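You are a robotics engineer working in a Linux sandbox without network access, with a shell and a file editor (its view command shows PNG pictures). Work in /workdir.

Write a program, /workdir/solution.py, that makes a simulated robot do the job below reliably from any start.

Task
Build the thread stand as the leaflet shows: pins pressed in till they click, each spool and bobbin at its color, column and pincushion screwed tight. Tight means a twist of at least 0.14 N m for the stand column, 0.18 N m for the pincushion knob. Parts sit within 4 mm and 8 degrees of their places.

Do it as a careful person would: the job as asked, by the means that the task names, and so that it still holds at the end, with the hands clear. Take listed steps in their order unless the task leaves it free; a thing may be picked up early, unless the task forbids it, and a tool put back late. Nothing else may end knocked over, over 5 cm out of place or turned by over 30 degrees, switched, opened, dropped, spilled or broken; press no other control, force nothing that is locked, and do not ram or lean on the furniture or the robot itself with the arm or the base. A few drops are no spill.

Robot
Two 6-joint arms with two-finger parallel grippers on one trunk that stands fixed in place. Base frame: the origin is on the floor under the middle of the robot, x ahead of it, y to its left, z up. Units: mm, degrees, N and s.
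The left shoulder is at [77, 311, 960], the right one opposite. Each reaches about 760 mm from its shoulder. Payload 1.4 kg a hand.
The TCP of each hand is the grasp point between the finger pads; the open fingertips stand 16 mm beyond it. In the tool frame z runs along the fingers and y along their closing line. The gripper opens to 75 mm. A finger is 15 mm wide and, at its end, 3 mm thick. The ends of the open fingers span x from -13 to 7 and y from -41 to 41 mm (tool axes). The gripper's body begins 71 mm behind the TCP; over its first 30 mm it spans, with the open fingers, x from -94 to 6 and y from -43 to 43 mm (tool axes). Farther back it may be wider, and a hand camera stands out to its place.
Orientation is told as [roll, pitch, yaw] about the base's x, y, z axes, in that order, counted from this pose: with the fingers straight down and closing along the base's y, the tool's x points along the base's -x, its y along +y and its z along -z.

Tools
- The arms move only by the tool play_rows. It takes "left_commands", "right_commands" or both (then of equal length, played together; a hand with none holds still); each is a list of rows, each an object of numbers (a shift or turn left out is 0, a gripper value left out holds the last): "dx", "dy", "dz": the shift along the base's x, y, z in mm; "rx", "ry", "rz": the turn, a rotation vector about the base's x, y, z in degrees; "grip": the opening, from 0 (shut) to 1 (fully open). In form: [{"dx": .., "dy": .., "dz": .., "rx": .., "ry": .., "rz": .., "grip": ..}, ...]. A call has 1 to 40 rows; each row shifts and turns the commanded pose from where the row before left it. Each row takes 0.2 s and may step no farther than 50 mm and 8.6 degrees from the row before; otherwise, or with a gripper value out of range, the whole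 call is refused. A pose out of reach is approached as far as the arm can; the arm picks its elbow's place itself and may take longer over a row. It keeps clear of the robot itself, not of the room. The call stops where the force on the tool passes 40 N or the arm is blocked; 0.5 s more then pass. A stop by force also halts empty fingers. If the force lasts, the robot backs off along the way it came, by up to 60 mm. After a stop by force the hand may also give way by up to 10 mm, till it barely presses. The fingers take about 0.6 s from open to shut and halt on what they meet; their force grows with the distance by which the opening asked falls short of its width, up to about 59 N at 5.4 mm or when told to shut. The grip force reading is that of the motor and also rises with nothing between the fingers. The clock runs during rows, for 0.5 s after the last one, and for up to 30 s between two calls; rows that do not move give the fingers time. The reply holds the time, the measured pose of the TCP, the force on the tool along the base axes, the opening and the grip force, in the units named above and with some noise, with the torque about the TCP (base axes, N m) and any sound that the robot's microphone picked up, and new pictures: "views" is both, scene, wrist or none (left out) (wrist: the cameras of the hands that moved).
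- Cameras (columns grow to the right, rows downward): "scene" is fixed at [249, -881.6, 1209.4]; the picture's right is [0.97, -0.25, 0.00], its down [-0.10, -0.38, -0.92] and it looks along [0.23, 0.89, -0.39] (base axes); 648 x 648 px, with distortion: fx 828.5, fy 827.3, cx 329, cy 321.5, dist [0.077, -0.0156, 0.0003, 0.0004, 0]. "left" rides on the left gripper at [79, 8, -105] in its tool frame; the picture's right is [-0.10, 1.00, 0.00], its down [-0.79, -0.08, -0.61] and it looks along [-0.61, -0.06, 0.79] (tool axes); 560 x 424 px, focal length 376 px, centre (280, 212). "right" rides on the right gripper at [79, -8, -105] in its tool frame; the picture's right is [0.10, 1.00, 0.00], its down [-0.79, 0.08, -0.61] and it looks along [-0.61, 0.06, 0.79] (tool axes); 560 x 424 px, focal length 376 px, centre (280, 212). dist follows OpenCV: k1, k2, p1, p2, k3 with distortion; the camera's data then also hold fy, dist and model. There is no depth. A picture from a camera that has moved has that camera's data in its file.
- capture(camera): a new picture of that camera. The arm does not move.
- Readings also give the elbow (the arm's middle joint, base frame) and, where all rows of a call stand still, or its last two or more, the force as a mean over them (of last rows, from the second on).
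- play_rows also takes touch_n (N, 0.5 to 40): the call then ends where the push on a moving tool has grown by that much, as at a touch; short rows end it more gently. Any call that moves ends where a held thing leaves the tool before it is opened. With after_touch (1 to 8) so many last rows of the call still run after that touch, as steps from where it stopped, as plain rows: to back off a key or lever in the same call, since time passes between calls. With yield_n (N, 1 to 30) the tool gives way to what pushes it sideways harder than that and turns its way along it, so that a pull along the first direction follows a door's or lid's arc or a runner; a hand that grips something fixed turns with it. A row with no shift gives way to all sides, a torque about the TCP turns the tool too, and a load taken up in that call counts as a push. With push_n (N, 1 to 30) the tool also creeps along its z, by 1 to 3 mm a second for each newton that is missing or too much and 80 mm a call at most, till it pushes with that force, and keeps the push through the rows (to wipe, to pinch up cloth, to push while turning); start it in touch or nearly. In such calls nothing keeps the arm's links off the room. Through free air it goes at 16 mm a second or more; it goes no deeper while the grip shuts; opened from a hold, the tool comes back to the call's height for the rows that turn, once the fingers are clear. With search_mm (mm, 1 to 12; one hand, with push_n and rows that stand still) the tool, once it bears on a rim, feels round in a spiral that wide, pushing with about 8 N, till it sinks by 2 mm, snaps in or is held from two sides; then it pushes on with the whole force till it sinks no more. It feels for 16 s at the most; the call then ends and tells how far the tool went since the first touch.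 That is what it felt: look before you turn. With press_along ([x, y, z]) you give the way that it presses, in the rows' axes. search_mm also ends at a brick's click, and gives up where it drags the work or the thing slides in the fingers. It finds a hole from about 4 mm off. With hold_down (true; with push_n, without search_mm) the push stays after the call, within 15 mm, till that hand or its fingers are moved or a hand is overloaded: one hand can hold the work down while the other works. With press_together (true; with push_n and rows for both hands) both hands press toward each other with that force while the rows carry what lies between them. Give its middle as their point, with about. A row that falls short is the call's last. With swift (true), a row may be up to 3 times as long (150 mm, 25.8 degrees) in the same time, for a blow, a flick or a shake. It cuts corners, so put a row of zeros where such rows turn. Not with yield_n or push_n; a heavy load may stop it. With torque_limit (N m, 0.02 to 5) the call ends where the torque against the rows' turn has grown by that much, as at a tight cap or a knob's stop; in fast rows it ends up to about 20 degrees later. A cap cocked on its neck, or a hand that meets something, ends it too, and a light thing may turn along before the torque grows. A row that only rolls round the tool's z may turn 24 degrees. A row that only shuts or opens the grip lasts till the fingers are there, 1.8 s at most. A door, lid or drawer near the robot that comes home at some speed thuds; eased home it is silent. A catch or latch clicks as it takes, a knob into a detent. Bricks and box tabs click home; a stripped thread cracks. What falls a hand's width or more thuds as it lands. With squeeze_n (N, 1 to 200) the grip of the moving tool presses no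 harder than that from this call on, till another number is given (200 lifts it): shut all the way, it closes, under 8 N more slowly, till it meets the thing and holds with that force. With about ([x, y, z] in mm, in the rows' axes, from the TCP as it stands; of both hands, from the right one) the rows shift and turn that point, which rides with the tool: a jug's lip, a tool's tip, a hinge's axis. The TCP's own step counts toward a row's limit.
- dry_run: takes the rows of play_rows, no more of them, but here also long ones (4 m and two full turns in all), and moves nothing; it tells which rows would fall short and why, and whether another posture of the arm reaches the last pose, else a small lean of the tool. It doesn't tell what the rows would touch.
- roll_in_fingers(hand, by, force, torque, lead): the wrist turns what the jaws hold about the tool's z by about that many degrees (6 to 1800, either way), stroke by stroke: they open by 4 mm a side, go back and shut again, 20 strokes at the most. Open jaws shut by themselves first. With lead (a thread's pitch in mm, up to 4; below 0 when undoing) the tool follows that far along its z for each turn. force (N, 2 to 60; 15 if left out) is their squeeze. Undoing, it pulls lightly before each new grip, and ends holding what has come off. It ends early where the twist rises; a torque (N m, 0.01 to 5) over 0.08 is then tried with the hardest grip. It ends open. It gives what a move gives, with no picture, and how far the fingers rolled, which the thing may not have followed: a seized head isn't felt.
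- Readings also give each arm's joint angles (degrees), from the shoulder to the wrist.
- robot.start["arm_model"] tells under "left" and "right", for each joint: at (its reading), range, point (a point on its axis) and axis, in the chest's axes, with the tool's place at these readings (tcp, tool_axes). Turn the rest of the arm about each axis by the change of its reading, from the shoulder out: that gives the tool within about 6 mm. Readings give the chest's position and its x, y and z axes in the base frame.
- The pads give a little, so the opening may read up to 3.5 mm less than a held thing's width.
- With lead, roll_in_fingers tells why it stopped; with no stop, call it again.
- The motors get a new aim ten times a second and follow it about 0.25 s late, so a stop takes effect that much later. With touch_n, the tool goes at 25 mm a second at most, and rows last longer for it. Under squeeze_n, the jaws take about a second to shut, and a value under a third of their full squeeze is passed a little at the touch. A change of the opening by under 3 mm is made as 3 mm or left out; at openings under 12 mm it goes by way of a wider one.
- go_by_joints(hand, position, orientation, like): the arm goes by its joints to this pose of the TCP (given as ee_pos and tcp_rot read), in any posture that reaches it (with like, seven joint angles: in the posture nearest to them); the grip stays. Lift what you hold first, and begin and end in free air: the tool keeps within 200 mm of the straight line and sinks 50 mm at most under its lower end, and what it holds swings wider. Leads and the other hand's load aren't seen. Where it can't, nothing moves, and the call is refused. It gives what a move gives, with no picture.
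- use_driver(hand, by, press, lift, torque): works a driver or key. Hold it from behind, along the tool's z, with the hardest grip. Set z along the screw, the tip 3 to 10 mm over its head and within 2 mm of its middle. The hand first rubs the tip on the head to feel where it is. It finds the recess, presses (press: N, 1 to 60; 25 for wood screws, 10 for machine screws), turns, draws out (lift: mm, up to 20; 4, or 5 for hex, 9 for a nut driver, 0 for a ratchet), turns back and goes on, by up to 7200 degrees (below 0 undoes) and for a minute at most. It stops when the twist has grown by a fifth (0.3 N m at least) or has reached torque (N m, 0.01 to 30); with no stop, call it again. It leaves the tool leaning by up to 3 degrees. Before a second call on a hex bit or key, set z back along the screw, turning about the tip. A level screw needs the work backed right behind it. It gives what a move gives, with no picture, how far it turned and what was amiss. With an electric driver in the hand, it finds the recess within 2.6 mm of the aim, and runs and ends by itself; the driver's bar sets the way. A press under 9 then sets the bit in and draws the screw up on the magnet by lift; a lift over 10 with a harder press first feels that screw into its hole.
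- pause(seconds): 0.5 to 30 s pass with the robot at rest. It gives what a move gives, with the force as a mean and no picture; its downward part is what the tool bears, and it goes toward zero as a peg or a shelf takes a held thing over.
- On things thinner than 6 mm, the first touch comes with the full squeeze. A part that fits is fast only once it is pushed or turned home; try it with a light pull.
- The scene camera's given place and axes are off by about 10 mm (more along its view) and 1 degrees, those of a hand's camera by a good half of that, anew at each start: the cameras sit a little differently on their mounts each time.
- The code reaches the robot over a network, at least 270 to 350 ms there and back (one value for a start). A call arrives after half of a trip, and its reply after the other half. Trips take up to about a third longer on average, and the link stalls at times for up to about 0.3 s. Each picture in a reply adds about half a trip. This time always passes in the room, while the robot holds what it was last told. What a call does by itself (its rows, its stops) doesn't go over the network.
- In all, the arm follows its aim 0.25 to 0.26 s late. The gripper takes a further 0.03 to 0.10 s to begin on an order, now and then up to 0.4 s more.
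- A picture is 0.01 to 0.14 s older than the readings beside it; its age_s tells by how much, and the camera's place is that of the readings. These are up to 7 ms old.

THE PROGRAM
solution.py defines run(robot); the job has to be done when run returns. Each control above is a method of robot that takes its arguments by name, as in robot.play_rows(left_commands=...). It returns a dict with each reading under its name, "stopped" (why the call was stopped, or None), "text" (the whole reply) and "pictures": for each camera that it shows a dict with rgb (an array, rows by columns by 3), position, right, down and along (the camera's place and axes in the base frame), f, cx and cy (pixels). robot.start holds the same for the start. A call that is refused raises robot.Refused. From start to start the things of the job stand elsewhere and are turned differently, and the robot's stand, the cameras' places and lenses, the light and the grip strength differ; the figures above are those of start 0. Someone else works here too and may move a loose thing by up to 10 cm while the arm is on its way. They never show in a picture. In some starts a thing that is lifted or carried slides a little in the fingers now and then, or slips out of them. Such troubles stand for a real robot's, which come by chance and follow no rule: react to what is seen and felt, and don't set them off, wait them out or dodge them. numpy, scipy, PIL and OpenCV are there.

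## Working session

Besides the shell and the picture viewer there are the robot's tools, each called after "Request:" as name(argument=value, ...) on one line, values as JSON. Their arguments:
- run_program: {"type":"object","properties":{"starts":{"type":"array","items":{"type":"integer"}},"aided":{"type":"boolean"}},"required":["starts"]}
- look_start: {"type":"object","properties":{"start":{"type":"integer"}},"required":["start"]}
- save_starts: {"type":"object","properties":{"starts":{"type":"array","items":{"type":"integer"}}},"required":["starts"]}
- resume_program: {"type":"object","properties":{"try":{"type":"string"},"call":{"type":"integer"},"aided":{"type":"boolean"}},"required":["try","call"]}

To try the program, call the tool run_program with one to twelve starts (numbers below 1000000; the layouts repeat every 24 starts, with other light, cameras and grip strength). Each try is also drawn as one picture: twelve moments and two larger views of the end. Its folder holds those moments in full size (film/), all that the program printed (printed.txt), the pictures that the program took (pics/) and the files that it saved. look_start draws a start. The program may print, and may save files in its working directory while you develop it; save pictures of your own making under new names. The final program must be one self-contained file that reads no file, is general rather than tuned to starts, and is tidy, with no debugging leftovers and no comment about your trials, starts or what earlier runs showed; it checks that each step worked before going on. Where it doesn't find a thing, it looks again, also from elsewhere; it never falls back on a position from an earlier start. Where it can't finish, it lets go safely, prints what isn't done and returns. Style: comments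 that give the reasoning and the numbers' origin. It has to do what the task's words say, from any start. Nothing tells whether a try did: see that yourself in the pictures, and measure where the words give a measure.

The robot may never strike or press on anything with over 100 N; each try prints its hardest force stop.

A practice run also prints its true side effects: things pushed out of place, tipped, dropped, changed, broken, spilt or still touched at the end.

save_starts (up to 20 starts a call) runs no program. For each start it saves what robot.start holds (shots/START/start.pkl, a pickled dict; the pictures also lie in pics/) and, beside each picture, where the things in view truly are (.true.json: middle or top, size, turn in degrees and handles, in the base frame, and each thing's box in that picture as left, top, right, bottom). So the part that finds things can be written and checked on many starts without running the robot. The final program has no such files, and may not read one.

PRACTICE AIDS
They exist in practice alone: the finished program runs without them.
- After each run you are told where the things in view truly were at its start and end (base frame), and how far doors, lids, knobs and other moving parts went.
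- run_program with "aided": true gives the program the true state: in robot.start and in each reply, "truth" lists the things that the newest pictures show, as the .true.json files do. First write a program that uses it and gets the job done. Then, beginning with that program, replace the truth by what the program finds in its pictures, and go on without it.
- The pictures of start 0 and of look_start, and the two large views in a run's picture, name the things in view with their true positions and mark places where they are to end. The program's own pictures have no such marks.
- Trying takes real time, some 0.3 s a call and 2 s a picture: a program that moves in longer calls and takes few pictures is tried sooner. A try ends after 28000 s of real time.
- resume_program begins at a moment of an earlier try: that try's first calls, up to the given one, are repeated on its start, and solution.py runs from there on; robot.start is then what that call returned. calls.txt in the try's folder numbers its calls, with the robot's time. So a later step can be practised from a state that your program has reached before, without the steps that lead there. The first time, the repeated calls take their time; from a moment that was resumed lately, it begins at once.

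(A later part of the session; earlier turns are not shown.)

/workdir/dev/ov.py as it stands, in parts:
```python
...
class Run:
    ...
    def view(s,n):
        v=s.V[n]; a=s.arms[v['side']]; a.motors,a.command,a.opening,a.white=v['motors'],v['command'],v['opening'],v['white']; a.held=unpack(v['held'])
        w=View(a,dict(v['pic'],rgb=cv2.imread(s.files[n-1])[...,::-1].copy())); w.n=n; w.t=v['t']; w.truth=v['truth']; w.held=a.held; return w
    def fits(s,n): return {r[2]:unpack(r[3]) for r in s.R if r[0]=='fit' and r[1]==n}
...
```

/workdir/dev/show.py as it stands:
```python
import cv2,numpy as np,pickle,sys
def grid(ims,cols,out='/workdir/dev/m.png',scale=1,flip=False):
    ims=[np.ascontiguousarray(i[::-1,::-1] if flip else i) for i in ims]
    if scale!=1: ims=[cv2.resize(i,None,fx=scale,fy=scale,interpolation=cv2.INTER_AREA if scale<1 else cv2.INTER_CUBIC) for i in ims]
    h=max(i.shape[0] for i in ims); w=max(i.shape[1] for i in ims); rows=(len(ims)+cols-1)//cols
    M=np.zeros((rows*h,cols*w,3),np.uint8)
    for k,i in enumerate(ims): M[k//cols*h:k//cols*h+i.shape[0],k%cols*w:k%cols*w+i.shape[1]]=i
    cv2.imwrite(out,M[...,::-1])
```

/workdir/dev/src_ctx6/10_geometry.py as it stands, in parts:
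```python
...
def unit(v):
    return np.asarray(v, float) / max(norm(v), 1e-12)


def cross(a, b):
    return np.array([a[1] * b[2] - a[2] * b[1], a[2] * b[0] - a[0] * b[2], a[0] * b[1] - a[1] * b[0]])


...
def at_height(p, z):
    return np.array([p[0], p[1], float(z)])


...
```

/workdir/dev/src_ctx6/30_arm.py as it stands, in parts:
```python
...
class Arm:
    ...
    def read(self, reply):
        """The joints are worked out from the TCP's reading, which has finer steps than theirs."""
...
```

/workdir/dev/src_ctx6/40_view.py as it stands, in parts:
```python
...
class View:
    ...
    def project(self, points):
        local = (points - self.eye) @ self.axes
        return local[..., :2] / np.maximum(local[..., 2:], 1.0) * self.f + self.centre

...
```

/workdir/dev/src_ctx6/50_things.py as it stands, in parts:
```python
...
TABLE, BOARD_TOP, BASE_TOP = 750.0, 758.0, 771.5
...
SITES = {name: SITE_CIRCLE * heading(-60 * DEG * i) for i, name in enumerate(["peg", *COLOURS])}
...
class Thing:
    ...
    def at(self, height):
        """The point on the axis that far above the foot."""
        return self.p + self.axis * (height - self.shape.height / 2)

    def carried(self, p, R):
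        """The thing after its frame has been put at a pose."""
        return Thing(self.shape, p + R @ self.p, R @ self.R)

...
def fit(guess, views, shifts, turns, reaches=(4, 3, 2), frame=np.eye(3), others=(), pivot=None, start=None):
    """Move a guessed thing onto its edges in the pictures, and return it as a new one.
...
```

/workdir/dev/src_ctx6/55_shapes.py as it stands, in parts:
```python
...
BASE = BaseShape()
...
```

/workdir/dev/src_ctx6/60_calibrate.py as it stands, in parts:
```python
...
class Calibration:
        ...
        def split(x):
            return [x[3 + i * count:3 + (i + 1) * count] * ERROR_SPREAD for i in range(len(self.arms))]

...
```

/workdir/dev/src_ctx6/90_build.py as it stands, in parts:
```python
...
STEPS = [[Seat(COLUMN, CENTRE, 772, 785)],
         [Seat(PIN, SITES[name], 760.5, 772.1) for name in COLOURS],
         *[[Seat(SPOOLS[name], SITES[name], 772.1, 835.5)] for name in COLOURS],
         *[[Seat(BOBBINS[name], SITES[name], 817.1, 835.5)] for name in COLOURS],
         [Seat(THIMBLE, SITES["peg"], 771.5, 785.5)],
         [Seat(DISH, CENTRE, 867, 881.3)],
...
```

```bash
cd /workdir && awk '{n=substr($3,2)+0} n>=168 && n<=196' runs/033_start28/out.txt | cut -c1-150 | grep -v "^.* base \[" | head -150
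```

```text
1526 c762 p168   refit 1 d [ 0.9  0.5 -0.1] s0.80 e64
1526 c762 p168   refit 3 d [0.5 0.5 0.1] s0.74 e173
1528 c763 p169   refit 1 d [ 0.1  0.1 -0.6] s0.83 e67
1528 c763 p169   refit 4 d [ 0.   0.1 -0.7] s0.78 e242
1532 c766 p169   settle 1.4 in 2
1534 c767 p169   close 3.8 56.4
1536 c768 p170   held d [-0.1  0.1 -0.1] turn [-0.1 -0.1  0. ] s0.97 e43  w 3.8
1540 c769 p171   held d [-0.2 -0.  -0.1] turn [-0.1 -0.2  0. ] s0.96 e42  w 3.8
1548 c774 p171   settle 1.2 in 4
1559 c781 p171   sink 17.4: [ -6.   -2.3 -14.5] in 7 F [-5.  -2.4  5.5]
1560 c782 p172   held d [-0.6  0.1 -0. ] turn [-0.1 -1.1  0. ] s0.93 e41  w 3.8
1560 c782 p172   depth 2.4 
1560 c782 p172   held d [-0.   0.   0.4] turn [-0.  -0.3  0. ] s0.93 e40  w 3.8
1560 c782 p172   bears pin 2.4
1567 c786 p172   settle 0.6 in 2
1568 c787 p173   held d [-0.1  0.   0.4] turn [ 0.  -0.5 -0. ] s0.90 e39  w 3.8
1570 c788 p173   sink 8.7: [-0.9 -1.1 -8.2] in 1 F [-2.3 -2.1  0.4]
1571 c789 p174   held d [-0.1 -0.   0.3] turn [-0.  -0.3  0. ] s0.85 e36  w 3.8
1571 c789 p174   depth 2.8 
1572 c790 p174     push 3 [-0.4 -0.1  1.7] [-0.3  0.5  0. ] F [1.1 0.7 8.8]
1574 c791 p174 heard snap
1574 c791 p174     push 6 [-1.   0.2 -3.2] [-0.2  0.4 -0.8] F [ 1.   1.7 10.6]
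1575 c792 p174     push 6 [-0.6 -0.1 -1.3] [-0.2  0.2 -0.9] F [-0.8  1.4  3.5]
1575 c792 p174 press True 3 F [-0.8  1.4  3.5]
1575 c792 p174   lowered True 12.9 
1575 c792 p174 inserted pin
1580 c795 p175 height pin 0.0
1580 c795 p175 checked pin 0.0 looks 0
1584 c798 p176 ===== pin
1592 c800 p178 inspect pin [ 474.6 -369.3  798.5] -> pin [ 469.8 -370.8  799.6] t1 s0.71 e108 cpu1
1592 c800 p178 route right lean18 d0 az-10 c0.0 -> right lean18 d0 az34 c0.0 [346.9  -7.9 798. ] t0 SEAT cpu1
1598 c802 p179   refit 1 d [ 1.5  0.7 -0.1] s0.76 e61
1598 c802 p179   refit 3 d [0.4 0.8 0.7] s0.74 e171
1600 c803 p180   refit 1 d [-1.3  0.5 -0.3] s0.75 e60
1600 c803 p180   refit 4 d [-0.   0.4 -0.8] s0.75 e234
1602 c804 p180   settle 0.4 in 0
1604 c805 p180   close 3.8 57.5
1606 c806 p181   held d [-0.  -0.   0.1] turn [-0.2 -0.1  0.1] s0.94 e40  w 3.8
1612 c807 p182   held d [-0.1  0.3  0.3] turn [ 0.2 -0.5 -0.1] s0.77 e32  w 3.8
1615 c809 p182   settle 1.3 in 1
1623 c814 p182   sink 15.9: [ -2.   -1.4 -11.6] in 5 F [-3.1 -2.7  7.3]
1624 c815 p183   held d [-0.3  0.1  0.4] turn [-0.  -0.7  0. ] s0.80 e34  w 3.8
1624 c815 p183   depth 1.5 
1624 c815 p183   held d [-0.1  0.   0.6] turn [-0.  -0.3  0. ] s0.79 e33  w 3.8
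1624 c815 p183   bears pin 1.5
1633 c821 p183   settle 0.4 in 4
1634 c822 p184   held d [-0.2  0.1  0.7] turn [-0.  -0.6  0. ] s0.77 e32  w 3.8
1636 c823 p184   settle 0.4 in 1
1637 c824 p185   held d [-0.2  0.1  0.5] turn [ 0.  -0.6 -0. ] s0.77 e32  w 3.8
1647 c830 p185   sink 9.8: [-1.  -2.4 -8.8] in 6 F [-3.4 -2.3  5.9]
1648 c831 p186   held d [-0.4  0.2  0.4] turn [ 0.1 -1.  -0. ] s0.75 e31  w 3.8
1648 c831 p186   depth 2.2 
1650 c832 p186     push 3 [ 1.9 -1.5  8.9] [-0.4 -0.2  0.3] F [ 1.  -0.1 13.9]
1651 c833 p186     push 6 [ 1.9 -1.1  8.1] [-0.4 -0.3  0.7] F [ 0.6  0.1 16.5]
1652 c834 p186     push 9 [ 1.6 -0.7  7. ] [-0.2 -0.3  0.6] F [-0.8 -0.9 16. ]
1653 c835 p186     push 12 [ 1.5 -0.2  6.2] [-0.2 -0.3  0.3] F [-0.5 -2.4 18.3]
1655 c836 p186     push 15 [1.  0.3 5.6] [-0.2 -0.2  0.1] F [-0.6 -1.7 21.2]
1656 c837 p186     push 15 [ 4.4 -0.3  9.2] [-0.1 -0.7 -0.1] F [0.3 0.1 5.2]
1656 c837 p186 press False 6 F [0.3 0.1 5.2]
1656 c837 p186   lowered False 2.4 
1657 c838 p187   held d [0.1 0.3 0.2] turn [ 0.2  0.  -0. ] s0.78 e33  w 3.8
1657 c838 p187   held d [-0.   0.1  0.3] turn [ 0.1 -0.2 -0. ] s0.76 e32  w 3.8
1657 c838 p187   bears pin 3.4
1667 c845 p187   settle 0.6 in 5
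1668 c846 p188   held d [-0.3  0.1  0.3] turn [-0.1 -0.9  0. ] s0.75 e31  w 3.8
1671 c848 p188   settle 0.6 in 2
1672 c849 p189   held d [-0.3  0.1  0.3] turn [-0.3 -0.8  0.1] s0.76 e32  w 3.8
1680 c854 p189   sink 10.1: [ -0.3  -0.1 -12.4] in 5 F [-1.7 -1.1  4.2]
1681 c855 p190   held d [-0.9  0.2  0.1] turn [ 0. -2. -0.] s0.73 e29  w 3.8
1681 c855 p190   depth 5.6 
1683 c856 p190     push 3 [2.1 0.7 3.7] [ 0.1 -0.2  0.3] F [-0.6 -0.3  8.4]
1684 c857 p190     push 6 [1.7 1.1 3.1] [ 0.1 -0.2  0.3] F [ 1.  -0.5  9.5]
1685 c858 p190     push 9 [1.1 1.1 2. ] [-0.  -0.2  0.2] F [-1.4 -2.6 11.5]
1687 c859 p190     push 12 [0.5 1.  1.1] [-0.1 -0.1  0. ] F [ 0.3 -1.7 14.9]
1688 c860 p190     push 15 [-0.3  0.9  0.1] [-0.  0. -0.] F [-1.2 -0.4 20.2]
1689 c861 p190     push 18 [-1.3  0.4 -0.8] [-0.   0.3  0.2] F [-3.  -0.9 21. ]
1690 c862 p190     push 21 [-2.8 -0.7 -2.5] [-0.2  0.5  0.3] F [-2.8 -2.2 23.5]
1692 c863 p190     push 24 [-4.9 -2.1 -4.7] [-0.5  0.8  0.2] F [-4.  -0.5 27. ]
1693 c864 p190     push 24 [1.3 1.1 2.6] [ 0.1 -0.3  0. ] F [-0.7 -2.1  6. ]
1693 c864 p190 press False 9 F [-0.7 -2.1  6. ]
1693 c864 p190   lowered True 9.0 
1693 c864 p190 inserted pin
1698 c867 p191 height pin 8.9
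1698 c867 p191 checked pin 8.9 looks 0
1713 c876 p192   settle 0.4 in 6
1718 c879 p192   sink 17.0: [ -4.5  -3.4 -19.8] in 3 F [-3.3 -4.3 -0.3]
1720 c880 p192     push 3 [-1.2 -2.1 -1.7] [-0.4  0.6 -0.1] F [2.5 3.1 0.3]
1721 c881 p192     push 6 [ -8.3  -2.8 -14.6] [-1.2  2.2 -0.1] F [0.8 0.  1.1]
1722 c882 p192     push 6 [ -8.5  -3.3 -15. ] [-1.4  2.3 -0.1] F [-1.6 -0.9 -0.8]
1722 c882 p192 press False 3 F [-1.6 -0.9 -0.8]
1733 c889 p193   settle 0.2 in 5
1738 c892 p193   sink 17.0: [ -3.5  -4.1 -19.4] in 3 F [-3.  -4.7 -0.2]
1739 c893 p193     push 3 [-1.8 -1.2 -2.2] [-0.5  0.7 -0. ] F [ 2.2  2.9 -0.1]
1740 c894 p193     push 6 [ -7.2  -2.5 -14.5] [-1.2  2.1 -0.3] F [0.7 0.4 1.9]
1741 c895 p193     push 6 [ -6.8  -3.1 -14.1] [-1.2  2.2 -0.4] F [-0.2 -1.4  0.2]
1741 c895 p193 press False 3 F [-0.2 -1.4  0.2]
1744 c896 p194 pressed top
1744 c896 p194 height pin None
1749 c897 p195 height pin 8.7
1749 c897 p195 checked pin 8.7 looks 1
1749 c897 p195 ===== red spool
```

```bash
cd /workdir/dev && python ov.py 033_start28 '[182,184,186,188,190,191,192,195]' 4 450 && python - <<'E'
from ov import *
r=Run('033_start28')
for n in (182,186,190,191,192,195):
    T=r.V[n]['truth']; b=[x for x in T if 'base' in x['name']]
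    print(n,[(np.round(x['centre']).tolist(),x['tilt']) for x in T if x['name']=='spool pin'], b and b[0]['centre'])
E
```

```text
182 [([456.0, 53.0, 798.0], 180), ([407.0, 81.0, 798.0], 0), ([408.0, -33.0, 798.0], 0)] [407.0, 24.0, 767.0]
186 [([456.0, 53.0, 798.0], 180), ([407.0, 81.0, 798.0], 0), ([408.0, -33.0, 798.0], 0)] [407.0, 24.0, 767.0]
190 [([456.0, 53.0, 798.0], 180), ([407.0, 81.0, 798.0], 0), ([408.0, -33.0, 798.0], 0)] [407.0, 24.0, 767.0]
191 [([456.0, 53.0, 798.0], 180), ([407.0, 81.0, 798.0], 0), ([408.0, -33.0, 798.0], 0)] [407.0, 24.0, 767.0]
192 [([456.0, 53.0, 798.0], 180), ([407.0, 81.0, 798.0], 0), ([408.0, -33.0, 798.0], 0)] [407.0, 24.0, 767.0]
195 [([456.0, 53.0, 798.0], 180), ([407.0, 81.0, 798.0], 0), ([408.0, -33.0, 798.0], 0)] [407.0, 24.0, 767.0]
```

View /workdir/dev/m.png

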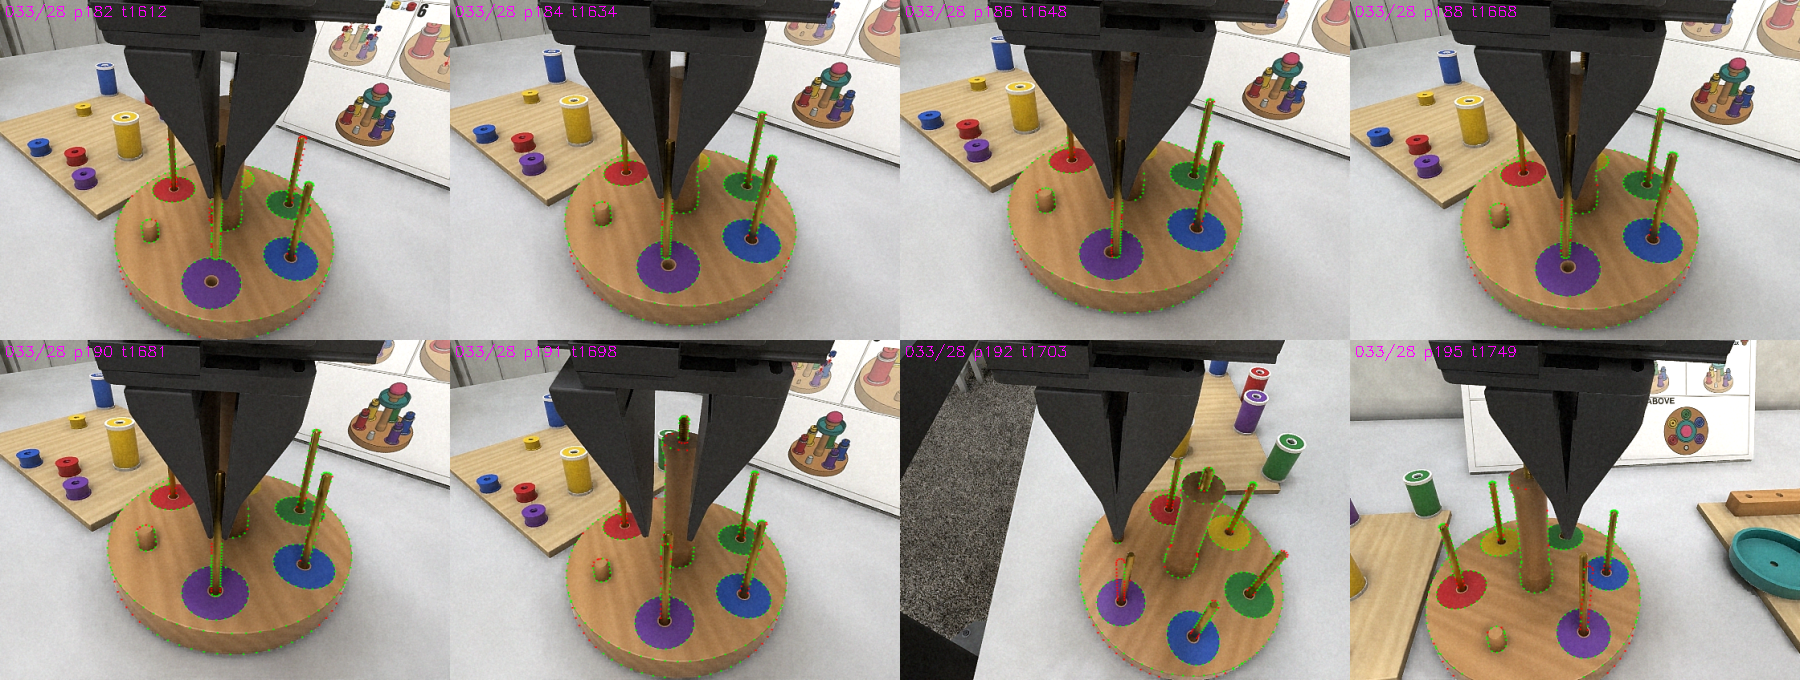

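```bash
cd /workdir/dev && python - <<'E'
from ov import *
r=Run('033_start28')
ims=[]
for n in (186,189,190,191,192,195):
    w=r.view(n); F=r.fits(n); b=F['base']; c=b.p+b.R@at_height(SITES['purple'],25)
    px=w.project(c); im=cv2.imread(r.files[n-1]); x,y=px.astype(int); h=55
    im=cv2.copyMakeBorder(im,h,h,h,h,cv2.BORDER_CONSTANT)[y:y+2*h,x+h//2:x+h+h//2]
    ims.append(cv2.resize(im[::-1,::-1],None,fx=6,fy=6,interpolation=cv2.INTER_CUBIC))
cv2.imwrite('m.png',np.hstack(ims))
E
grep -A30 "start 28\|start28" /workdir/runs/033_start28/printed.txt | head -5; ls /workdir/runs/033_start28
```

```text
calls.txt
film
film.png
maps.pkl
out.txt
pics
printed.txt
rec.pkl
solution.py
```

View /workdir/dev/m.png

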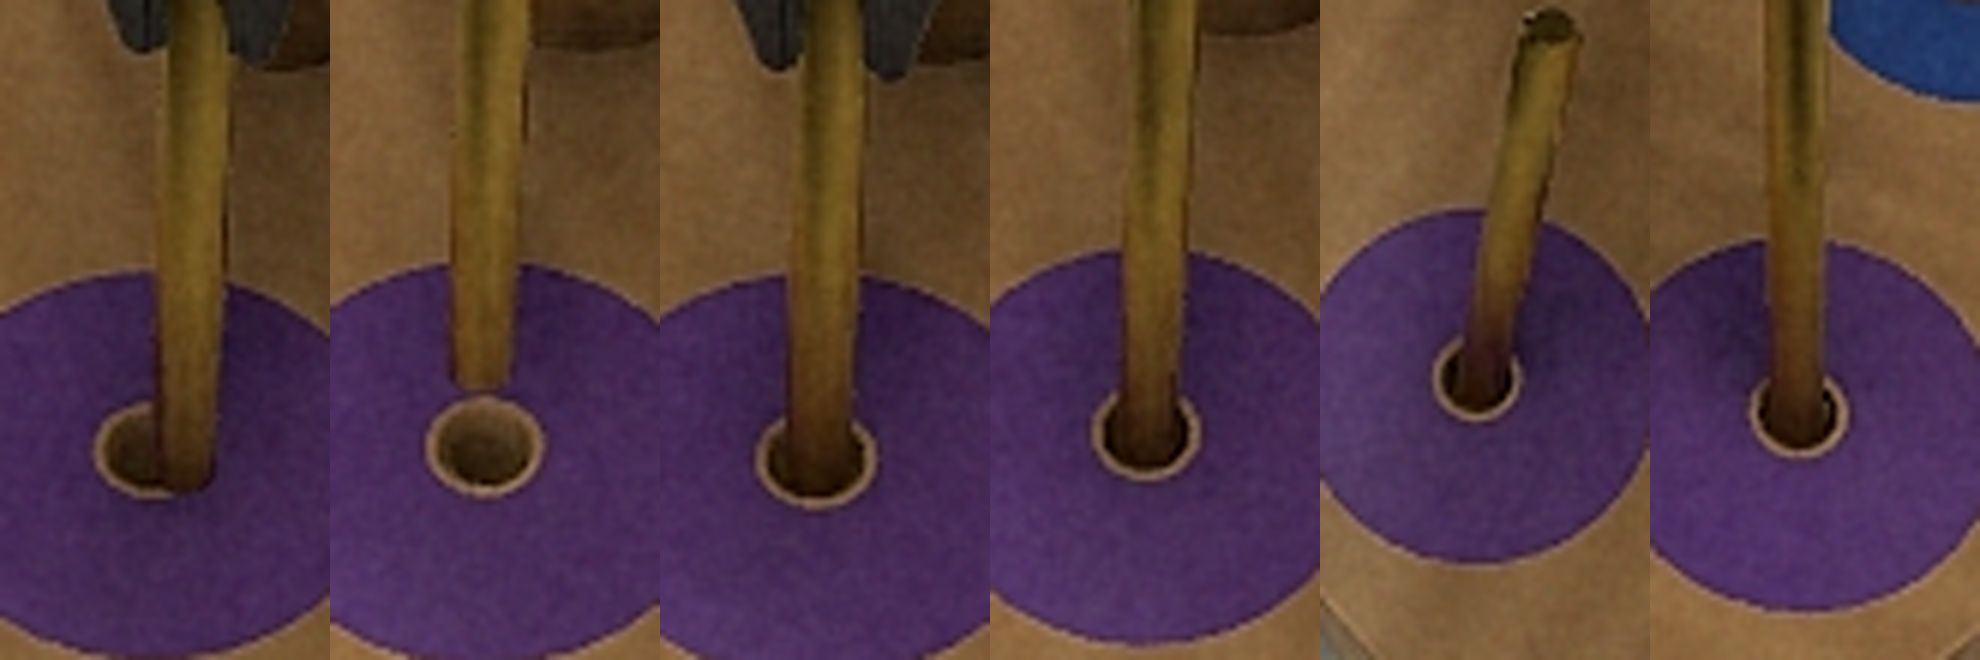

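```bash
cd /workdir && cat > dev/pins.py <<'E'
import sys,glob
for d in sorted(glob.glob(f'/workdir/runs/{sys.argv[1]}*')):
    L=open(d+'/out.txt').read().split('\n'); cur=[]; route=''
    print(d.split('/')[-1])
    for i,l in enumerate(L):
        w=l.split()
        if len(w)<4: continue
        if w[3]=='route': route=' '.join(w[10:14])
        if w[3]=='depth': dep=' '.join(w[4:])
        if w[3]=='push':
            a=l.split('[')[1:]; m=[float(x) for x in a[0].split(']')[0].split()]; F=[float(x) for x in a[2].split(']')[0].split()]
            cur.append((w[4],m,F))
        if w[3]=='press':
            print('  ',w[2],w[4],route,'| depth',dep,'|',' '.join('%s:z%.0f,F%.0f'%(f,m[2],F[2]) for f,m,F in cur[:-1]),'xy',cur[-2][1][:2] if len(cur)>1 else None); cur=[]
E
python dev/pins.py 033; python dev/pins.py 032 | head -40
```

```text
033_start26
   p67 False left lean36 d0 az-25 | depth 4.1 bel 767.1 true 768.0 t1 | 3:z4,F8 xy [6.5, -2.9]
   p69 True left lean36 d0 az-25 | depth 4.1 bel 767.1 true 768.0 t1 | 3:z3,F6 6:z1,F10 9:z1,F14 12:z-2,F12 xy [-4.6, 4.0]
   p81 True right lean30 d0 az84 | depth 3.0 bel 769.3 true 769.0 t2 | 3:z5,F6 6:z3,F10 9:z2,F11 12:z-4,F16 xy [0.3, -0.4]
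   p93 True right lean24 d0 az35 | depth 1.8 bel 770.8 true 771.0 t1 | 3:z3,F10 6:z2,F11 9:z-3,F10 xy [-0.1, -1.5]
   p104 True right lean18 d0 az46 | depth 1.3 bel 770.5 true 771.0 t2 | 3:z4,F9 6:z3,F11 9:z2,F12 12:z-3,F14 xy [-0.6, -0.7]
   p121 True right lean18 d0 az63 | depth 3.2 | 3:z-1,F8 xy [0.5, -0.6]
033_start28
   p71 False right lean18 d0 az73 | depth 3.0 bel 768.8 true 772.0 t3 | 3:z8,F11 6:z7,F14 9:z6,F18 12:z6,F20 15:z5,F23 xy [-2.6, -1.4]
   p74 False right lean18 d0 az73 | depth 1.2 bel 770.4 true 772.0 t7 | 3:z9,F15 6:z9,F17 9:z8,F18 12:z7,F22 15:z7,F24 xy [-6.8, -0.2]
   p139 False right lean54 d17 az102 | depth 4.6 bel 766.5 true 768.0 t178 | 3:z2,F10 6:z1,F11 9:z0,F12 12:z-1,F18 15:z-2,F18 18:z-4,F21 21:z-6,F23 24:z-7,F26 xy [-8.4, 2.6]
   p141 True right lean54 d17 az102 | depth 4.6 bel 766.5 true 768.0 t178 | 3:z4,F4 6:z3,F10 9:z2,F12 12:z2,F14 15:z-4,F18 xy [-2.3, 0.6]
   p152 True right lean24 d0 az0 | depth 2.4 bel 770.7 true 772.0 t3 | 3:z0,F9 6:z-1,F11 9:z-6,F9 xy [-3.0, 0.3]
   p163 True right lean18 d0 az14 | depth 2.7 bel 769.7 true 770.0 t2 | 3:z2,F10 6:z1,F11 9:z-3,F14 xy [-1.2, 0.6]
   p174 True right lean18 d0 az61 | depth 2.8 | 3:z2,F9 6:z-3,F11 xy [-1.0, 0.2]
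   p186 False right lean18 d0 az34 | depth 2.2 | 3:z9,F14 6:z8,F16 9:z7,F16 12:z6,F18 15:z6,F21 xy [1.0, 0.3]
   p190 False right lean18 d0 az34 | depth 5.6 | 3:z4,F8 6:z3,F10 9:z2,F12 12:z1,F15 15:z0,F20 18:z-1,F21 21:z-2,F24 24:z-5,F27 xy [-4.9, -2.1]
   p192 False right lean18 d0 az34 | depth 5.6 | 3:z-2,F0 6:z-15,F1 xy [-8.3, -2.8]
   p193 False right lean18 d0 az34 | depth 5.6 | 3:z-2,F-0 6:z-14,F2 xy [-7.2, -2.5]
033_start36
   p71 False left lean42 d19 az-31 | depth 3.3 bel 768.2 true 769.0 t2 | 3:z4,F10 6:z3,F12 9:z2,F15 12:z2,F16 15:z1,F22 18:z-3,F24 21:z-5,F27 24:z-7,F28 xy [0.9, -1.4]
   p73 True left lean42 d19 az-31 | depth 3.3 bel 768.2 true 769.0 t2 | 3:z2,F11 6:z1,F10 9:z-4,F14 xy [1.3, 1.7]
   p86 True right lean36 d0 az30 | depth 3.4 bel 769.5 true 769.0 t3 | 3:z4,F5 6:z2,F10 9:z-3,F12 xy [-1.1, 2.0]
   p97 True right lean36 d0 az68 | depth 2.3 bel 769.7 true 771.0 t2 | 3:z9,F6 6:z8,F13 9:z7,F14 12:z6,F17 15:z-6,F18 xy [-1.6, 0.9]
   p108 True right lean24 d0 az33 | depth 3.5 | 3:z2,F10 6:z1,F10 9:z0,F11 12:z-4,F15 xy [0.4, -0.3]
   p119 True right lean24 d0 az50 | depth 4.1 | 3:z3,F12 6:z2,F15 9:z1,F16 12:z0,F15 15:z-4,F21 xy [-1.7, 0.3]
033_start39
   p79 True right lean24 d0 az22 | depth 3.8 bel 768.5 true 768.0 t1 | 3:z4,F10 6:z2,F12 9:z-2,F13 xy [0.0, 0.0]
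   p90 True right lean30 d0 az64 | depth 2.3 bel 770.1 true 770.0 t1 | 3:z3,F12 6:z-1,F10 xy [0.1, -0.0]
   p102 True right lean24 d0 az15 | depth 2.1 bel 770.1 true 771.0 t1 | 3:z4,F3 6:z2,F10 9:z1,F13 12:z-4,F15 xy [1.2, -0.1]
   p112 True right lean24 d0 az31 | depth 3.2 | 3:z0,F7 xy [-0.1, 0.6]
   p123 True right lean24 d0 az26 | depth 4.0 bel 769.0 true 768.0 t2 | 3:z3,F9 6:z3,F9 9:z1,F12 12:z-3,F16 xy [0.2, -0.3]
033_start46
033_start57
   p69 True right lean18 d0 az-3 | depth 3.0 bel 769.2 true 769.0 t2 | 3:z-1,F10 xy [-0.2, -0.1]
   p81 True right lean24 d0 az36 | depth 2.3 bel 769.2 true 770.0 t0 | 3:z3,F8 6:z-2,F10 xy [0.3, 0.2]
   p93 True right lean18 d0 az55 | depth 3.5 bel 768.7 true 769.0 t1 | 3:z2,F12 6:z-2,F7 xy [-0.0, 0.9]
   p106 True right lean18 d0 az54 | depth 1.9 | 3:z6,F4 6:z2,F10 9:z1,F12 12:z-4,F15 xy [-2.3, -0.6]
   p118 True right lean18 d0 az29 | depth 4.1 | 3:z3,F8 6:z2,F10 9:z1,F12 12:z-3,F16 xy [-1.3, 1.3]
032_start1
   p73 True right lean18 d0 az38 | depth 3.7 bel 769.2 true 769.0 t0 | 3:z3,F6 6:z2,F10 9:z1,F13 xy [-0.5, -0.7]
   p87 True right lean18 d0 az43 | depth 3.4 bel 769.0 true 769.0 t1 | 3:z4,F9 6:z3,F12 xy [0.2, -0.3]
032_start14
   p74 True right lean18 d0 az20 | depth 4.2 bel 768.2 true 769.0 t3 | 3:z2,F4 6:z-0,F7 xy [0.4, 0.7]
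   p91 True right lean30 d0 az68 | depth 3.3 bel 768.1 true 768.0 t1 | 3:z3,F10 6:z2,F11 xy [1.9, 2.0]
   p119 True left lean42 d13 az-33 | depth 2.2 bel 768.9 true 769.0 t1 | 3:z5,F9 6:z4,F13 xy [1.3, -0.5]
032_start21
   p74 True right lean18 d0 az32 | depth 1.8 bel 770.6 true 771.0 t2 | 3:z3,F10 6:z2,F12 xy [-0.5, -0.2]
   p88 True right lean18 d0 az61 | depth 1.4 bel 771.1 true 770.0 t0 | 3:z5,F8 6:z4,F10 9:z3,F12 xy [-1.0, -1.6]
   p100 True right lean18 d0 az72 | depth 1.5 bel 771.4 true 771.0 t1 | 3:z5,F7 6:z3,F10 xy [-0.5, -0.8]
032_start33
032_start4
   p99 True right lean18 d0 az42 | depth 2.7 bel 769.6 true 770.0 t1 |  xy None
032_start8
   p76 True right lean18 d0 az37 | depth 3.1 bel 769.8 true 769.0 t3 | 3:z3,F10 6:z2,F13 9:z1,F14 xy [-0.6, 0.3]
   p90 True right lean18 d0 az69 | depth 2.7 bel 770.7 true 769.0 t1 | 3:z2,F11 xy [-0.8, -0.5]
   p104 True right lean18 d0 az15 | depth 3.8 bel 768.8 true 769.0 t1 | 3:z3,F10 6:z2,F12 9:z1,F12 xy [-0.8, -0.2]
032_start9
   p81 True right lean18 d0 az22 | depth 1.9 bel 769.9 true 771.0 t1 | 3:z3,F11 xy [-0.5, 0.5]
   p119 True right lean18 d0 az38 | depth 4.3 bel 767.4 true 768.0 t1 | 3:z9,F11 6:z8,F15 9:z7,F14 12:z6,F19 15:z5,F20 18:z5,F22 21:z2,F26 24:z-3,F28 3:z5,F6 6:z3,F9 9:z2,F11 xy [-0.4, 1.5]
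   p131 True right lean18 d0 az56 | depth 2.2 bel 769.9 true 770.0 t1 | 3:z9,F13 6:z8,F15 9:z7,F18 12:z6,F21 xy [-1.6, 0.4]
```

```bash
cd /workdir && grep -h " bears " runs/033*/out.txt | awk '{k=$(NF-1); s[k]=s[k]" "$NF} END{for(k in s) print k":"s[k]}'; cat dev/off.py; sed -n 1,140p src/75_plan.py
```

```text
column: 0.1 -0.1 0.2 0.3 0.2
dish: -0.3
thimble: 2.6 1.5 -1.2 0.7 3.3 5.8 1.9
bobbin: -0.4 -1.4 -0.8 0.2 -1.9 0.3 0.2 -1.0
spool: -6.0 -1.0
pincushion: 1.6 1.0 1.7
pin: 1.0 2.1 3.3 1.6 0.7 3.3 4.0 1.7 0.7 3.4 2.6 2.4 1.5 3.4 2.7 2.3 1.8 3.3 2.4 2.4 2.9 2.9 2.3 3.6 1.0 1.7 1.7 2.8 1.1
"""Offline: exec the sources, fake arms/views from the 009 runs."""
import sys,glob,pickle,time; sys.path.insert(0,'/workdir/dev')
for _f in sorted(glob.glob('/workdir/src/*.py')): exec(compile(open(_f).read(),_f,'exec'))
from show import grid
np.set_printoptions(precision=2,suppress=True,linewidth=200)
def draw(view,things,reach=3,crop=None,size=300,others=()):
    im=np.clip(view.image*210,0,255).astype(np.uint8)
    if crop is None: k,o=1,np.zeros(2)
    else:
        c=view.project(crop[0]); r=crop[1]*view.f/norm(crop[0]-view.eye); k=size/(2*r); o=c-r
        im=cv2.warpAffine(im,np.array([[1/k,0,o[0]],[0,1/k,o[1]]]),(size,size),flags=cv2.INTER_CUBIC|cv2.WARP_INVERSE_MAP)
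    for t in things:
        ol=t.outline(view,others)
        if len(ol[0])==0: continue
        seen,found,n,px=view.edges(ol,reach); uv=view.project(ol[0])
        for a,b,s,f in zip((uv-o)*k,(px-o)*k,seen,found):
            if s: cv2.circle(im,tuple(int(x*16) for x in a),12 if crop else 8,(0,255,0) if f>.5 and norm(a-b)/k<1 else (255,0,0),-1,cv2.LINE_AA,4)
    return im
def load9(s):
    import v as _v
    V=_v.load(s)
    class Rb: start=V[0]['r']
    arms={h:Arm(Rb,h) for h in('left','right')}; views=[]
    for v in V:
        a=arms[v['h']]; a.read(v['r']); a.command=v['qc']; w=View(a,v['pic']); w.tag=v['tag']; w.truth=v['r']['truth']; views+=[w]*int(v['q'][2]>.6 and not(s==9 and v is V[16]))
    return arms,views
def calibrate(arms,views,verbose=False):
    C=Calibration(list(arms.values()))
    for a in arms.values(): C.add_fingers([w for w in views if w.arm is a])
    C.solve(); [w.place() for w in views]
    ok=[C.add(w) for w in views]; m=C.solve(); [w.place() for w in views]
    if verbose: print(''.join('x' if o else '.' for o in ok),'miss %.2f'%m)
    return C
def loadrun(d,final=True):
    """Views of a dev run; with final, all get the arm's last calibration."""
    L=pickle.load(open(f'/workdir/runs/{d}/views.pkl','rb')); st=pickle.load(open('/workdir/shots/0/start.pkl','rb'))
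    class Rb: start=st
    arms={h:Arm(Rb,h) for h in('left','right')}; views=[]
    for v in L: arms[v['side']].errors=v['errors']
    last={h:a.errors for h,a in arms.items()}
    for i,v in enumerate(L):
        a=arms[v['side']]; a.motors,a.command,a.opening=v['motors'],v['command'],v['opening']; a.errors=last[v['side']] if final else v['errors']
        w=View(a,dict(v['pic'],rgb=cv2.imdecode(v['pic']['rgb'],1))); w.tag=v.get('tag'); w.truth=v['truth']; w.t=v['t']; w.index=i; w.rec=v; views.append(w)
    return arms,views
def survey(s):
    """Survey views of a layout, calibrated, with all truths."""
    d=glob.glob(f'/workdir/runs/02[78]_start{s}'); d=sorted(d)[-1].split('/')[-1]
    arms,views=loadrun(d); S=pickle.load(open(f'/workdir/runs/{d}/state.pkl','rb'))
    for h,a in arms.items(): a.errors=S['arms'][h][0].copy(); a.errors[17]+=1.5
    for w in views: w.place()
    base=Thing(BASE,*S['things']['base'][1:]); base.p[2]+=1.5; T={}
    from alltruth import ALL
    for t in ALL[s]+[t for w in views for t in w.truth]: T[(t['name'],tuple(t['centre']))]=t
    T=list(T.values()); shift=at_height(base.p-np.array([t for t in T if 'base' in t['name']][0]['centre']),0)
    for t in T: t['p']=np.array(t['centre'])+shift
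    return arms,views,base,T
LAYOUTS=[s for s in range(24) if s!=18]
SHAPES={s.name:s for s in [COLUMN,PIN,THIMBLE,DISH,CUSHION,*SPOOLS.values(),*BOBBINS.values()]}
def loadtable(s):
    D=pickle.load(open(f'/workdir/dev/things{s}.pkl','rb')); tb=Table.__new__(Table); tb.__dict__.update(D['maps'])
    tb.base=Thing(BaseShape([Thing(STUD,at_height(UP,16.5),np.eye(3)),Thing(PEG,at_height(SITES['peg'],17),np.eye(3))]),*D['base']); tb.loose=[Thing(SHAPES[n],p,R) for n,p,R in D['things']]
    class Rb: start=pickle.load(open('/workdir/shots/0/start.pkl','rb'))
    arms={h:Arm(Rb,h) for h in('left','right')}
    for h,a in arms.items(): a.errors=D['errors'][h]
    return arms,tb
def mapim(tb,k=3):
    im=np.zeros(MAP_X.shape+(3,),np.uint8); im[tb.top]=150; im[tb.bare]=220; im[tb.level>750]=(200,160,90); im[(tb.level>750)&tb.bare]=(235,205,150); im[tb.relief>770]=(150,80,30); im[(MAP_X>tb.easel)&tb.top]-=40
    im=cv2.resize(im,None,fx=k,fy=k,interpolation=cv2.INTER_NEAREST)
    for t in tb.things():
        col={'red':(255,0,0),'yellow':(220,200,0),'green':(0,160,0),'blue':(0,0,255),'purple':(150,0,200),'dish':(0,170,170),'pincushion':(255,80,170),'base':(200,120,60)}.get(t.shape.name.split()[0],(0,0,0))
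        cv2.fillConvexPoly(im,cv2.convexHull((((t.surface()[:,:2]-MAP_CORNER)/CELL+.5)*k).astype(np.int32)),col)
    return im.transpose(1,0,2)[::-1,::-1][:,40*k:-20*k]


# ---------------------------------------------------------------------------
# Planning: how to hold a part, where to set it down between, and how to get there
# ---------------------------------------------------------------------------

# For each shape: the heights over its foot at which it can be gripped, with its widths there;
# how far from the TCP toward the fingers' ends that may be; and how much it may lean when
# it is set down (degrees; less than half of what would tip it over).
GRIPS = {COLUMN: ({88: 24.8, 62: 20.6}, (0, 8), 0), PIN: ({61: 5.0, 45: 5.0}, (0,), 0),
         THIMBLE: ({13: 17.0}, (5, 10, 12), 15), DISH: ({10.5: 4.0}, (11,), 0),
         CUSHION: ({26: 43.0}, (3, 9), 8), STUD: ({8: 7.8}, (10, 12), 0)}
GRIPS.update({shape: ({34: 27.0, 25: 27.0}, (0, 7), 13) for shape in SPOOLS.values()})
GRIPS.update({shape: ({7.5: 20.0}, (10, 12), 25) for shape in BOBBINS.values()})
# Open fingers leave this much on each side of a part.
GAP = 7.0
# With the TCP this high, the fingers pass over a spool or the pincushion that has been moved unseen.
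OVERHEAD = 835.0


class Grasp:
    """The hand's pose in a part's frame. It leans by `lean`, camera side down."""

    def __init__(self, shape, lean, height, depth, side=0.0):
        widths = GRIPS[shape][0]
        self.lean, self.width = lean, widths.get(height, 0.0)
        self.opening = self.width + 2 * GAP
        # The fingers widen toward their backs, which have to clear the dish's wall, or the rack behind the thimble.
        self.pad = np.array([-3.0 if shape in (DISH, THIMBLE) else 0.0, 0.0, depth])
        self.R = tool_rotation(0, lean)
        self.p = np.array([0.0, side, height - shape.height / 2]) - self.R @ self.pad
        self.cost = 0.04 * depth + 0.3 * (height != max(widths))

    def hand(self, thing, rise=0.0):
        return thing.p + thing.R @ self.p + rise * UP, thing.R @ self.R

    def part(self, shape):
        """The part in the tool frame."""
        return Thing(shape, -self.p @ self.R, self.R.T)

    def as_seen(self, held):
        """This grasp as it has turned out, from the part's pose in the tool frame."""
        grasp = copy.copy(self)
        grasp.p, grasp.R = -held.p @ held.R, held.R.T
        return grasp


@functools.lru_cache(None)
def grasps_of(shape):
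    """All grasps that leave the part itself free. The dish is too wide, so its wall is taken."""
    def depths(lean):
        # A lying pin is so low that only the fingers' lowest corners reach past its middle.
        if shape is PIN and abs(math.sin(lean)) > 0.65:
            return [FINGER_APEX[2] - (PIN.radius - 6 * abs(math.cos(lean))) / abs(math.sin(lean))]
        return GRIPS[shape][1]

    grasps = [Grasp(shape, lean, *rest) for lean in np.arange(-174, 181, 6) * DEG
              for rest in itertools.product(GRIPS[shape][0], depths(lean), (-37.0, 37.0) if shape is DISH else (0.0,))]
    return [grasp for grasp in grasps if hand_distance((shape.surface - grasp.p) @ grasp.R, grasp.opening).min() > 1]


class Hold:
    """An arm that grips a thing; the thing's frame is spun about its axis to face the hand.
    The hand comes from, and leaves to, `rise` mm straight above."""

    def __init__(self, arm, grasp, thing, rise, cost):
        self.arm, self.grasp, self.thing, self.rise, self.cost = arm, grasp, thing, rise, cost


class Seat:
    """A part's place on the base: the site, the height of its foot there, and the height
    at which that foot meets the hole or spike that takes it."""

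    def __init__(self, shape, site, foot, entry):
        self.shape, self.site, self.foot, self.entry = shape, site, foot, entry

    def part(self):
        """The seated part in the base's frame."""
        middle = self.foot + self.shape.height / 2 - (BASE_TOP - BASE.height / 2)
        return Thing(self.shape, at_height(self.site, middle), np.eye(3))

    def on(self, base):
        return self.part().carried(base.p, base.R)


def strain(q):
    """Grows as joints near the ends of their ranges, where no room is left to correct.
    A nearly stretched elbow runs out of reach long before that."""
    slack = np.minimum(q - JOINT_LOW, JOINT_HIGH - q)
    return (1.5 * (np.maximum(1 - slack / (12 * DEG), 0) ** 2).sum() + 0.15 * q[4] ** 2 + 0.08 * q[5] ** 2
            + 2.5 * max(1 - (q[2] - JOINT_LOW[2]) / (30 * DEG), 0) ** 2)


def aims(arm, target, distances, azimuths, tilts, rolls):
    """For each way to turn the hand (degrees), its (joint angles, eye) that see a target from these distances."""
    outward = math.atan2(*(target - arm.root)[1::-1])
    # The fingers leave the picture free between 8 and 31 degrees from the tool's z.
    ray = np.array([-math.sin(21 * DEG), 0, math.cos(21 * DEG)])
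    for azimuth, tilt, roll in itertools.product(azimuths, tilts, rolls):
        R = tool_rotation(outward + azimuth * DEG, tilt * DEG, roll * DEG)
        eyes = [target - R @ ray * distance for distance in distances]
        yield [(q, eye) for eye in eyes if (q := arm.joints_for(eye - R @ arm.lens()[0], R)) is not None]


class Planner:
    def __init__(self, arms, table):
        self.arms, self.table = arms, table

    # -- Holds

    def cost(self, arm, grasp, thing, rise, obstacles):
        """What speaks against a hand's way down to a thing, or None if it cannot be done."""
        p, R = grasp.hand(thing)
        # Fingers may come very near the ground, since touching it does no harm. The body may not.
        corners = p + hand_corners(grasp.opening) @ R.T
        low = min(self.table.headroom(corners[:40]), self.table.headroom(corners[40:]) - 4)
        if low < (-1.5 if thing.shape is PIN else 0):
            return None
        down = arm.joints_for(p, R)
        up = None if down is None else arm.joints_for(p + rise * UP, R)
        if up is None:
            return None
        room = 12.0
        for height in np.linspace(0, rise, int(rise / 25) + 2):
            room = min(room, self.table.elbow_room(p + height * UP, R, grasp.opening, obstacles))
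            if room < 3:
                return None
        # A finger that comes down 3 mm off should not land on the rack or on a board's edge either.
        astray = (corners[:24, None] + [(3, 0, 0), (-3, 0, 0), (0, 3, 0), (0, -3, 0)]).reshape(-1, 3)
        return (max(strain(down), strain(up)) + 4 * (1 - room / 12) ** 2 + 0.6 * max(0, 1 - low / 3)
                + 1.5 * (self.table.headroom(astray) < -2)
                + self.blindness(arm, p + 0.5 * rise * UP, R, thing.p, obstacles))

    def blindness(self, arm, p, R, target, obstacles):
        """Grows with the share of a target's surroundings that other things hide from the camera."""
        points = target + np.array([(0, 0, 0), (0, 0, 18), (9, 0, 9), (-9, 0, 9), (0, 9, 9), (0, -9, 9)])
        eye, hidden = p + R @ arm.lens()[0], np.zeros(6, bool)
        for thing in obstacles:
            if 30 < apart(thing.p, target) < 170 and thing.shape is not PIN:
                hidden |= thing.covers(points, eye)
```

```bash
cd /workdir/dev && cat > t2.py <<'E'
"""replay of in-hand fits up to the first touch, under several priors"""
from ov import *
np.set_printoptions(precision=1,suppress=True,linewidth=200)
def episodes(d,names):
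    L=open(f'/workdir/runs/{d}/out.txt').read().split('\n'); cur=None; out=[]
    for l in L:
        w=l.split()
        if len(w)<4 or not w[2].startswith('p'): continue
        try: n=int(w[2][1:])
        except: continue
        if w[3]=='route': route=' '.join(w[4:7])
        if w[3]=='close': cur=[]
        if w[3]=='held' and cur is not None and n not in cur: cur.append(n)
        if w[3]=='bears' and cur:
            if w[4] in names: out.append((w[4],cur,float(w[5]),route))
            cur=None
    return out
def sight_frame(view,p):
    s=unit(p-view.eye); y=view.tool[1][:,1]; y=unit(y-s*(y@s)); return np.c_[cross(y,s),y,s]
if __name__=='__main__':
    names=sys.argv[1].split(','); allv=[]
    for d in sorted(glob.glob('/workdir/runs/03[23]_*')):
        d=d.split('/')[-1]; E=episodes(d,names)
        if not E: continue
        r=Run(d)
        for name,ns,logged,route in E:
            V=[r.view(n) for n in ns]; g0=V[0].held; w=V[-1]; b=r.fits(ns[-1])['base']; entry=[s for S in STEPS for s in S if s.shape is g0.shape][0].entry
            rim=entry-BASE_TOP+BASE.height/2
            def depth(h): return rim-((h.at(0)-b.p)@b.R)[2]
            g=g0.carried(*w.tool); pad=w.tool[0]
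            o=[depth(g)]
            f0=fit(g,[w],(0.6,0.6,1.5),(2,2,2),(6,4,3,2),pivot=pad); o.append(depth(f0))
            f1=fit(g,[w],(0.6,0.6,1.5),(.4,.4,.4),(6,4,3,2),pivot=pad); o.append(depth(f1))
            f2=fit(g,[w],(1,1,.1),(2,.3,.3),(6,4,3,2),frame=sight_frame(w,g.at(0)),pivot=g.at(0)); o.append(depth(f2))
            f3=fit(g,[w],(9,9,9),(.1,.1,.1),(6,4,3,2,2,2),pivot=g.at(0)); o.append(depth(f3))
            print(d[4:],ns[-1],route,'logged',logged,np.array(o),'sup',np.array([100*f.support for f in(f0,f1,f2,f3)]).astype(int),'move',sight_frame(w,g.at(0)).T@(f2.at(0)-g.at(0))); allv.append([logged]+o)
    A=np.array(allv); print('median',np.median(A,0),'sd',A.std(0))
E
python t2.py pin
```

```text
start1 70 right lean18 d0 logged 1.8 [1.7 1.8 1.9 1.8 4.9] sup [76 76 76 71] move [ 0.2 -0.2  0. ]
start1 82 right lean18 d0 logged 1.5 [0.9 1.4 0.7 0.6 8.4] sup [82 81 81 88] move [-0.5 -0.1  0. ]
start14 69 right lean18 d0 logged 2.0 [1.2 2.  2.4 1.8 9.7] sup [85 87 85 92] move [0.8 0.  0. ]
start14 83 right lean30 d0 logged 1.1 [0.2 1.  1.8 1.3 1.7] sup [91 91 91 91] move [ 1.4  0.3 -0. ]
start14 99 left lean42 d13 logged 4.4 [3.4 4.3 4.9 4.5 6. ] sup [72 71 72 71] move [ 1.4 -0.4  0. ]
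start21 69 right lean18 d0 logged 1.4 [0.7 1.4 0.5 0.4 7. ] sup [92 91 91 94] move [-0.5  0.2  0. ]
start21 83 right lean18 d0 logged 1.5 [1.1 1.6 0.9 0.8 8.5] sup [69 66 66 73] move [-0.4  0.1  0. ]
start21 97 right lean18 d0 logged 2.2 [1.4 2.2 3.  2.3 3.6] sup [94 94 94 96] move [1.3 0.1 0. ]
start4 94 right lean18 d0 logged 2.0 [1.5 2.  0.9 1.  7.9] sup [88 86 86 93] move [-0.8  0.2  0. ]
start8 67 right lean18 d0 logged 3.6 [2.5 3.4 2.8 2.6 6.1] sup [88 86 86 87] move [ 0.1 -0.   0. ]
start8 85 right lean18 d0 logged 2.4 [2.4 2.2 2.  2.2 1.5] sup [77 78 78 79] move [-0.3  0.1 -0. ]
start8 99 right lean18 d0 logged 0.7 [ 0.6  0.8 -0.   0.2  3.3] sup [93 90 90 91] move [-0.7  0.2  0. ]
start9 68 right lean18 d0 logged 2.3 [1.9 2.3 2.5 2.1 8.6] sup [80 80 80 83] move [ 0.3 -0.   0. ]
start9 90 right lean18 d0 logged 3.1 [2.3 3.1 3.3 2.7 6.8] sup [85 85 85 88] move [0.7 0.3 0. ]
start9 105 right lean18 d0 logged -0.5 [-2.2 -0.6  0.7 -0.9  8.8] sup [78 77 75 91] move [ 2.1 -0.3  0. ]
start9 128 right lean18 d0 logged 3.2 [3.  3.2 2.7 2.8 7.3] sup [62 61 59 64] move [-0.4  0.2  0. ]
start26 64 left lean36 d0 logged 1.0 [2.1 0.9 3.6 3.7 0.4] sup [87 84 84 88] move [ 2.  -0.3 -0. ]
start26 77 right lean30 d0 logged 2.1 [1.5 2.1 2.4 2.  3.4] sup [94 94 94 93] move [0.7 0.3 0. ]
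start26 90 right lean24 d0 logged 3.3 [2.5 3.3 3.9 3.2 6.9] sup [72 72 72 72] move [1.1 0.1 0. ]
start26 102 right lean18 d0 logged 1.6 [1.2 1.6 1.5 1.3 3. ] sup [89 88 89 89] move [ 0.2 -0.1  0. ]
start26 113 right lean18 d0 logged 0.7 [ 0.6  0.7 -0.1  0.2  2.9] sup [80 81 84 83] move [-0.7  0.   0. ]
start28 67 right lean18 d0 logged 3.3 [3.6 3.3 2.2 2.8 3.7] sup [89 90 90 89] move [-1.2  0.2  0. ]
start28 136 right lean54 d17 logged 0.7 [0.5 0.6 0.6 0.6 1.2] sup [92 91 92 89] move [0.2 0.3 0. ]
start28 149 right lean24 d0 logged 3.4 [ 4.2  5.4  6.4  5.  10.2] sup [75 77 74 75] move [1.2 0.1 0. ]
start28 161 right lean18 d0 logged 2.6 [2.7 2.6 1.5 2.  3.5] sup [89 90 90 89] move [-1.1  0.   0. ]
start28 172 right lean18 d0 logged 2.4 [2.6 2.4 1.4 1.9 2.6] sup [93 92 93 93] move [-1.1  0.2  0. ]
start28 183 right lean18 d0 logged 1.5 [ 1.1  1.4  0.7  0.8 10.4] sup [82 77 77 87] move [-0.5  0.1  0. ]
start36 68 left lean42 d19 logged 2.7 [2.  2.6 3.3 2.9 3.5] sup [95 96 96 95] move [ 1.2 -0.2  0. ]
start36 81 right lean36 d0 logged 2.3 [1.  2.2 2.7 2.2 3.6] sup [78 74 76 75] move [ 1.5 -0.   0. ]
start36 95 right lean36 d0 logged 1.8 [1.6 1.7 1.2 1.2 2.4] sup [90 92 91 92] move [-0.4  0.   0. ]
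start36 106 right lean24 d0 logged 3.3 [3.6 3.4 1.4 2.3 4.4] sup [87 83 84 84] move [-2.1  0.1  0. ]
start36 117 right lean24 d0 logged 2.4 [2.2 2.4 1.2 1.4 6.8] sup [84 82 83 86] move [-1.2  0.1  0. ]
start39 77 right lean24 d0 logged 2.4 [ 1.6  2.4  2.7  2.1 20.5] sup [59 59 58 94] move [0.8 0.2 0. ]
start39 88 right lean30 d0 logged 2.9 [2.1 2.9 3.4 2.9 3.9] sup [85 85 85 85] move [1.1 0.2 0. ]
start39 99 right lean24 d0 logged 2.9 [2.2 2.9 3.7 3.  8.8] sup [64 66 65 66] move [1.2 0.2 0. ]
start39 110 right lean24 d0 logged 2.3 [1.6 2.3 2.7 2.2 6.4] sup [77 77 77 78] move [0.8 0.2 0. ]
start39 120 right lean24 d0 logged 3.6 [3.3 3.6 3.3 3.2 5.5] sup [82 82 81 80] move [-0.1  0.1  0. ]
start57 65 right lean18 d0 logged 1.0 [2.2 1.  1.3 1.9 0.7] sup [75 75 74 75] move [-0.6  0.1  0. ]
start57 78 right lean24 d0 logged 1.7 [2.2 1.7 3.2 2.6 0.8] sup [90 90 91 86] move [ 0.5  0.3 -0. ]
start57 90 right lean18 d0 logged 1.7 [2.1 1.7 1.7 2.  1.6] sup [86 86 86 85] move [-0.3  0.1 -0. ]
start57 101 right lean18 d0 logged 2.8 [2.3 2.9 3.3 2.3 4.1] sup [62 65 60 64] move [-0.1  0.1  0. ]
start57 115 right lean18 d0 logged 1.1 [2.8 3.2 3.3 2.4 4.9] sup [69 68 68 72] move [-0.6  0.1  0. ]
median [2.2 2.  2.2 2.3 2.1 4.7] sd [1.  1.1 1.1 1.3 1.1 3.6]
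```

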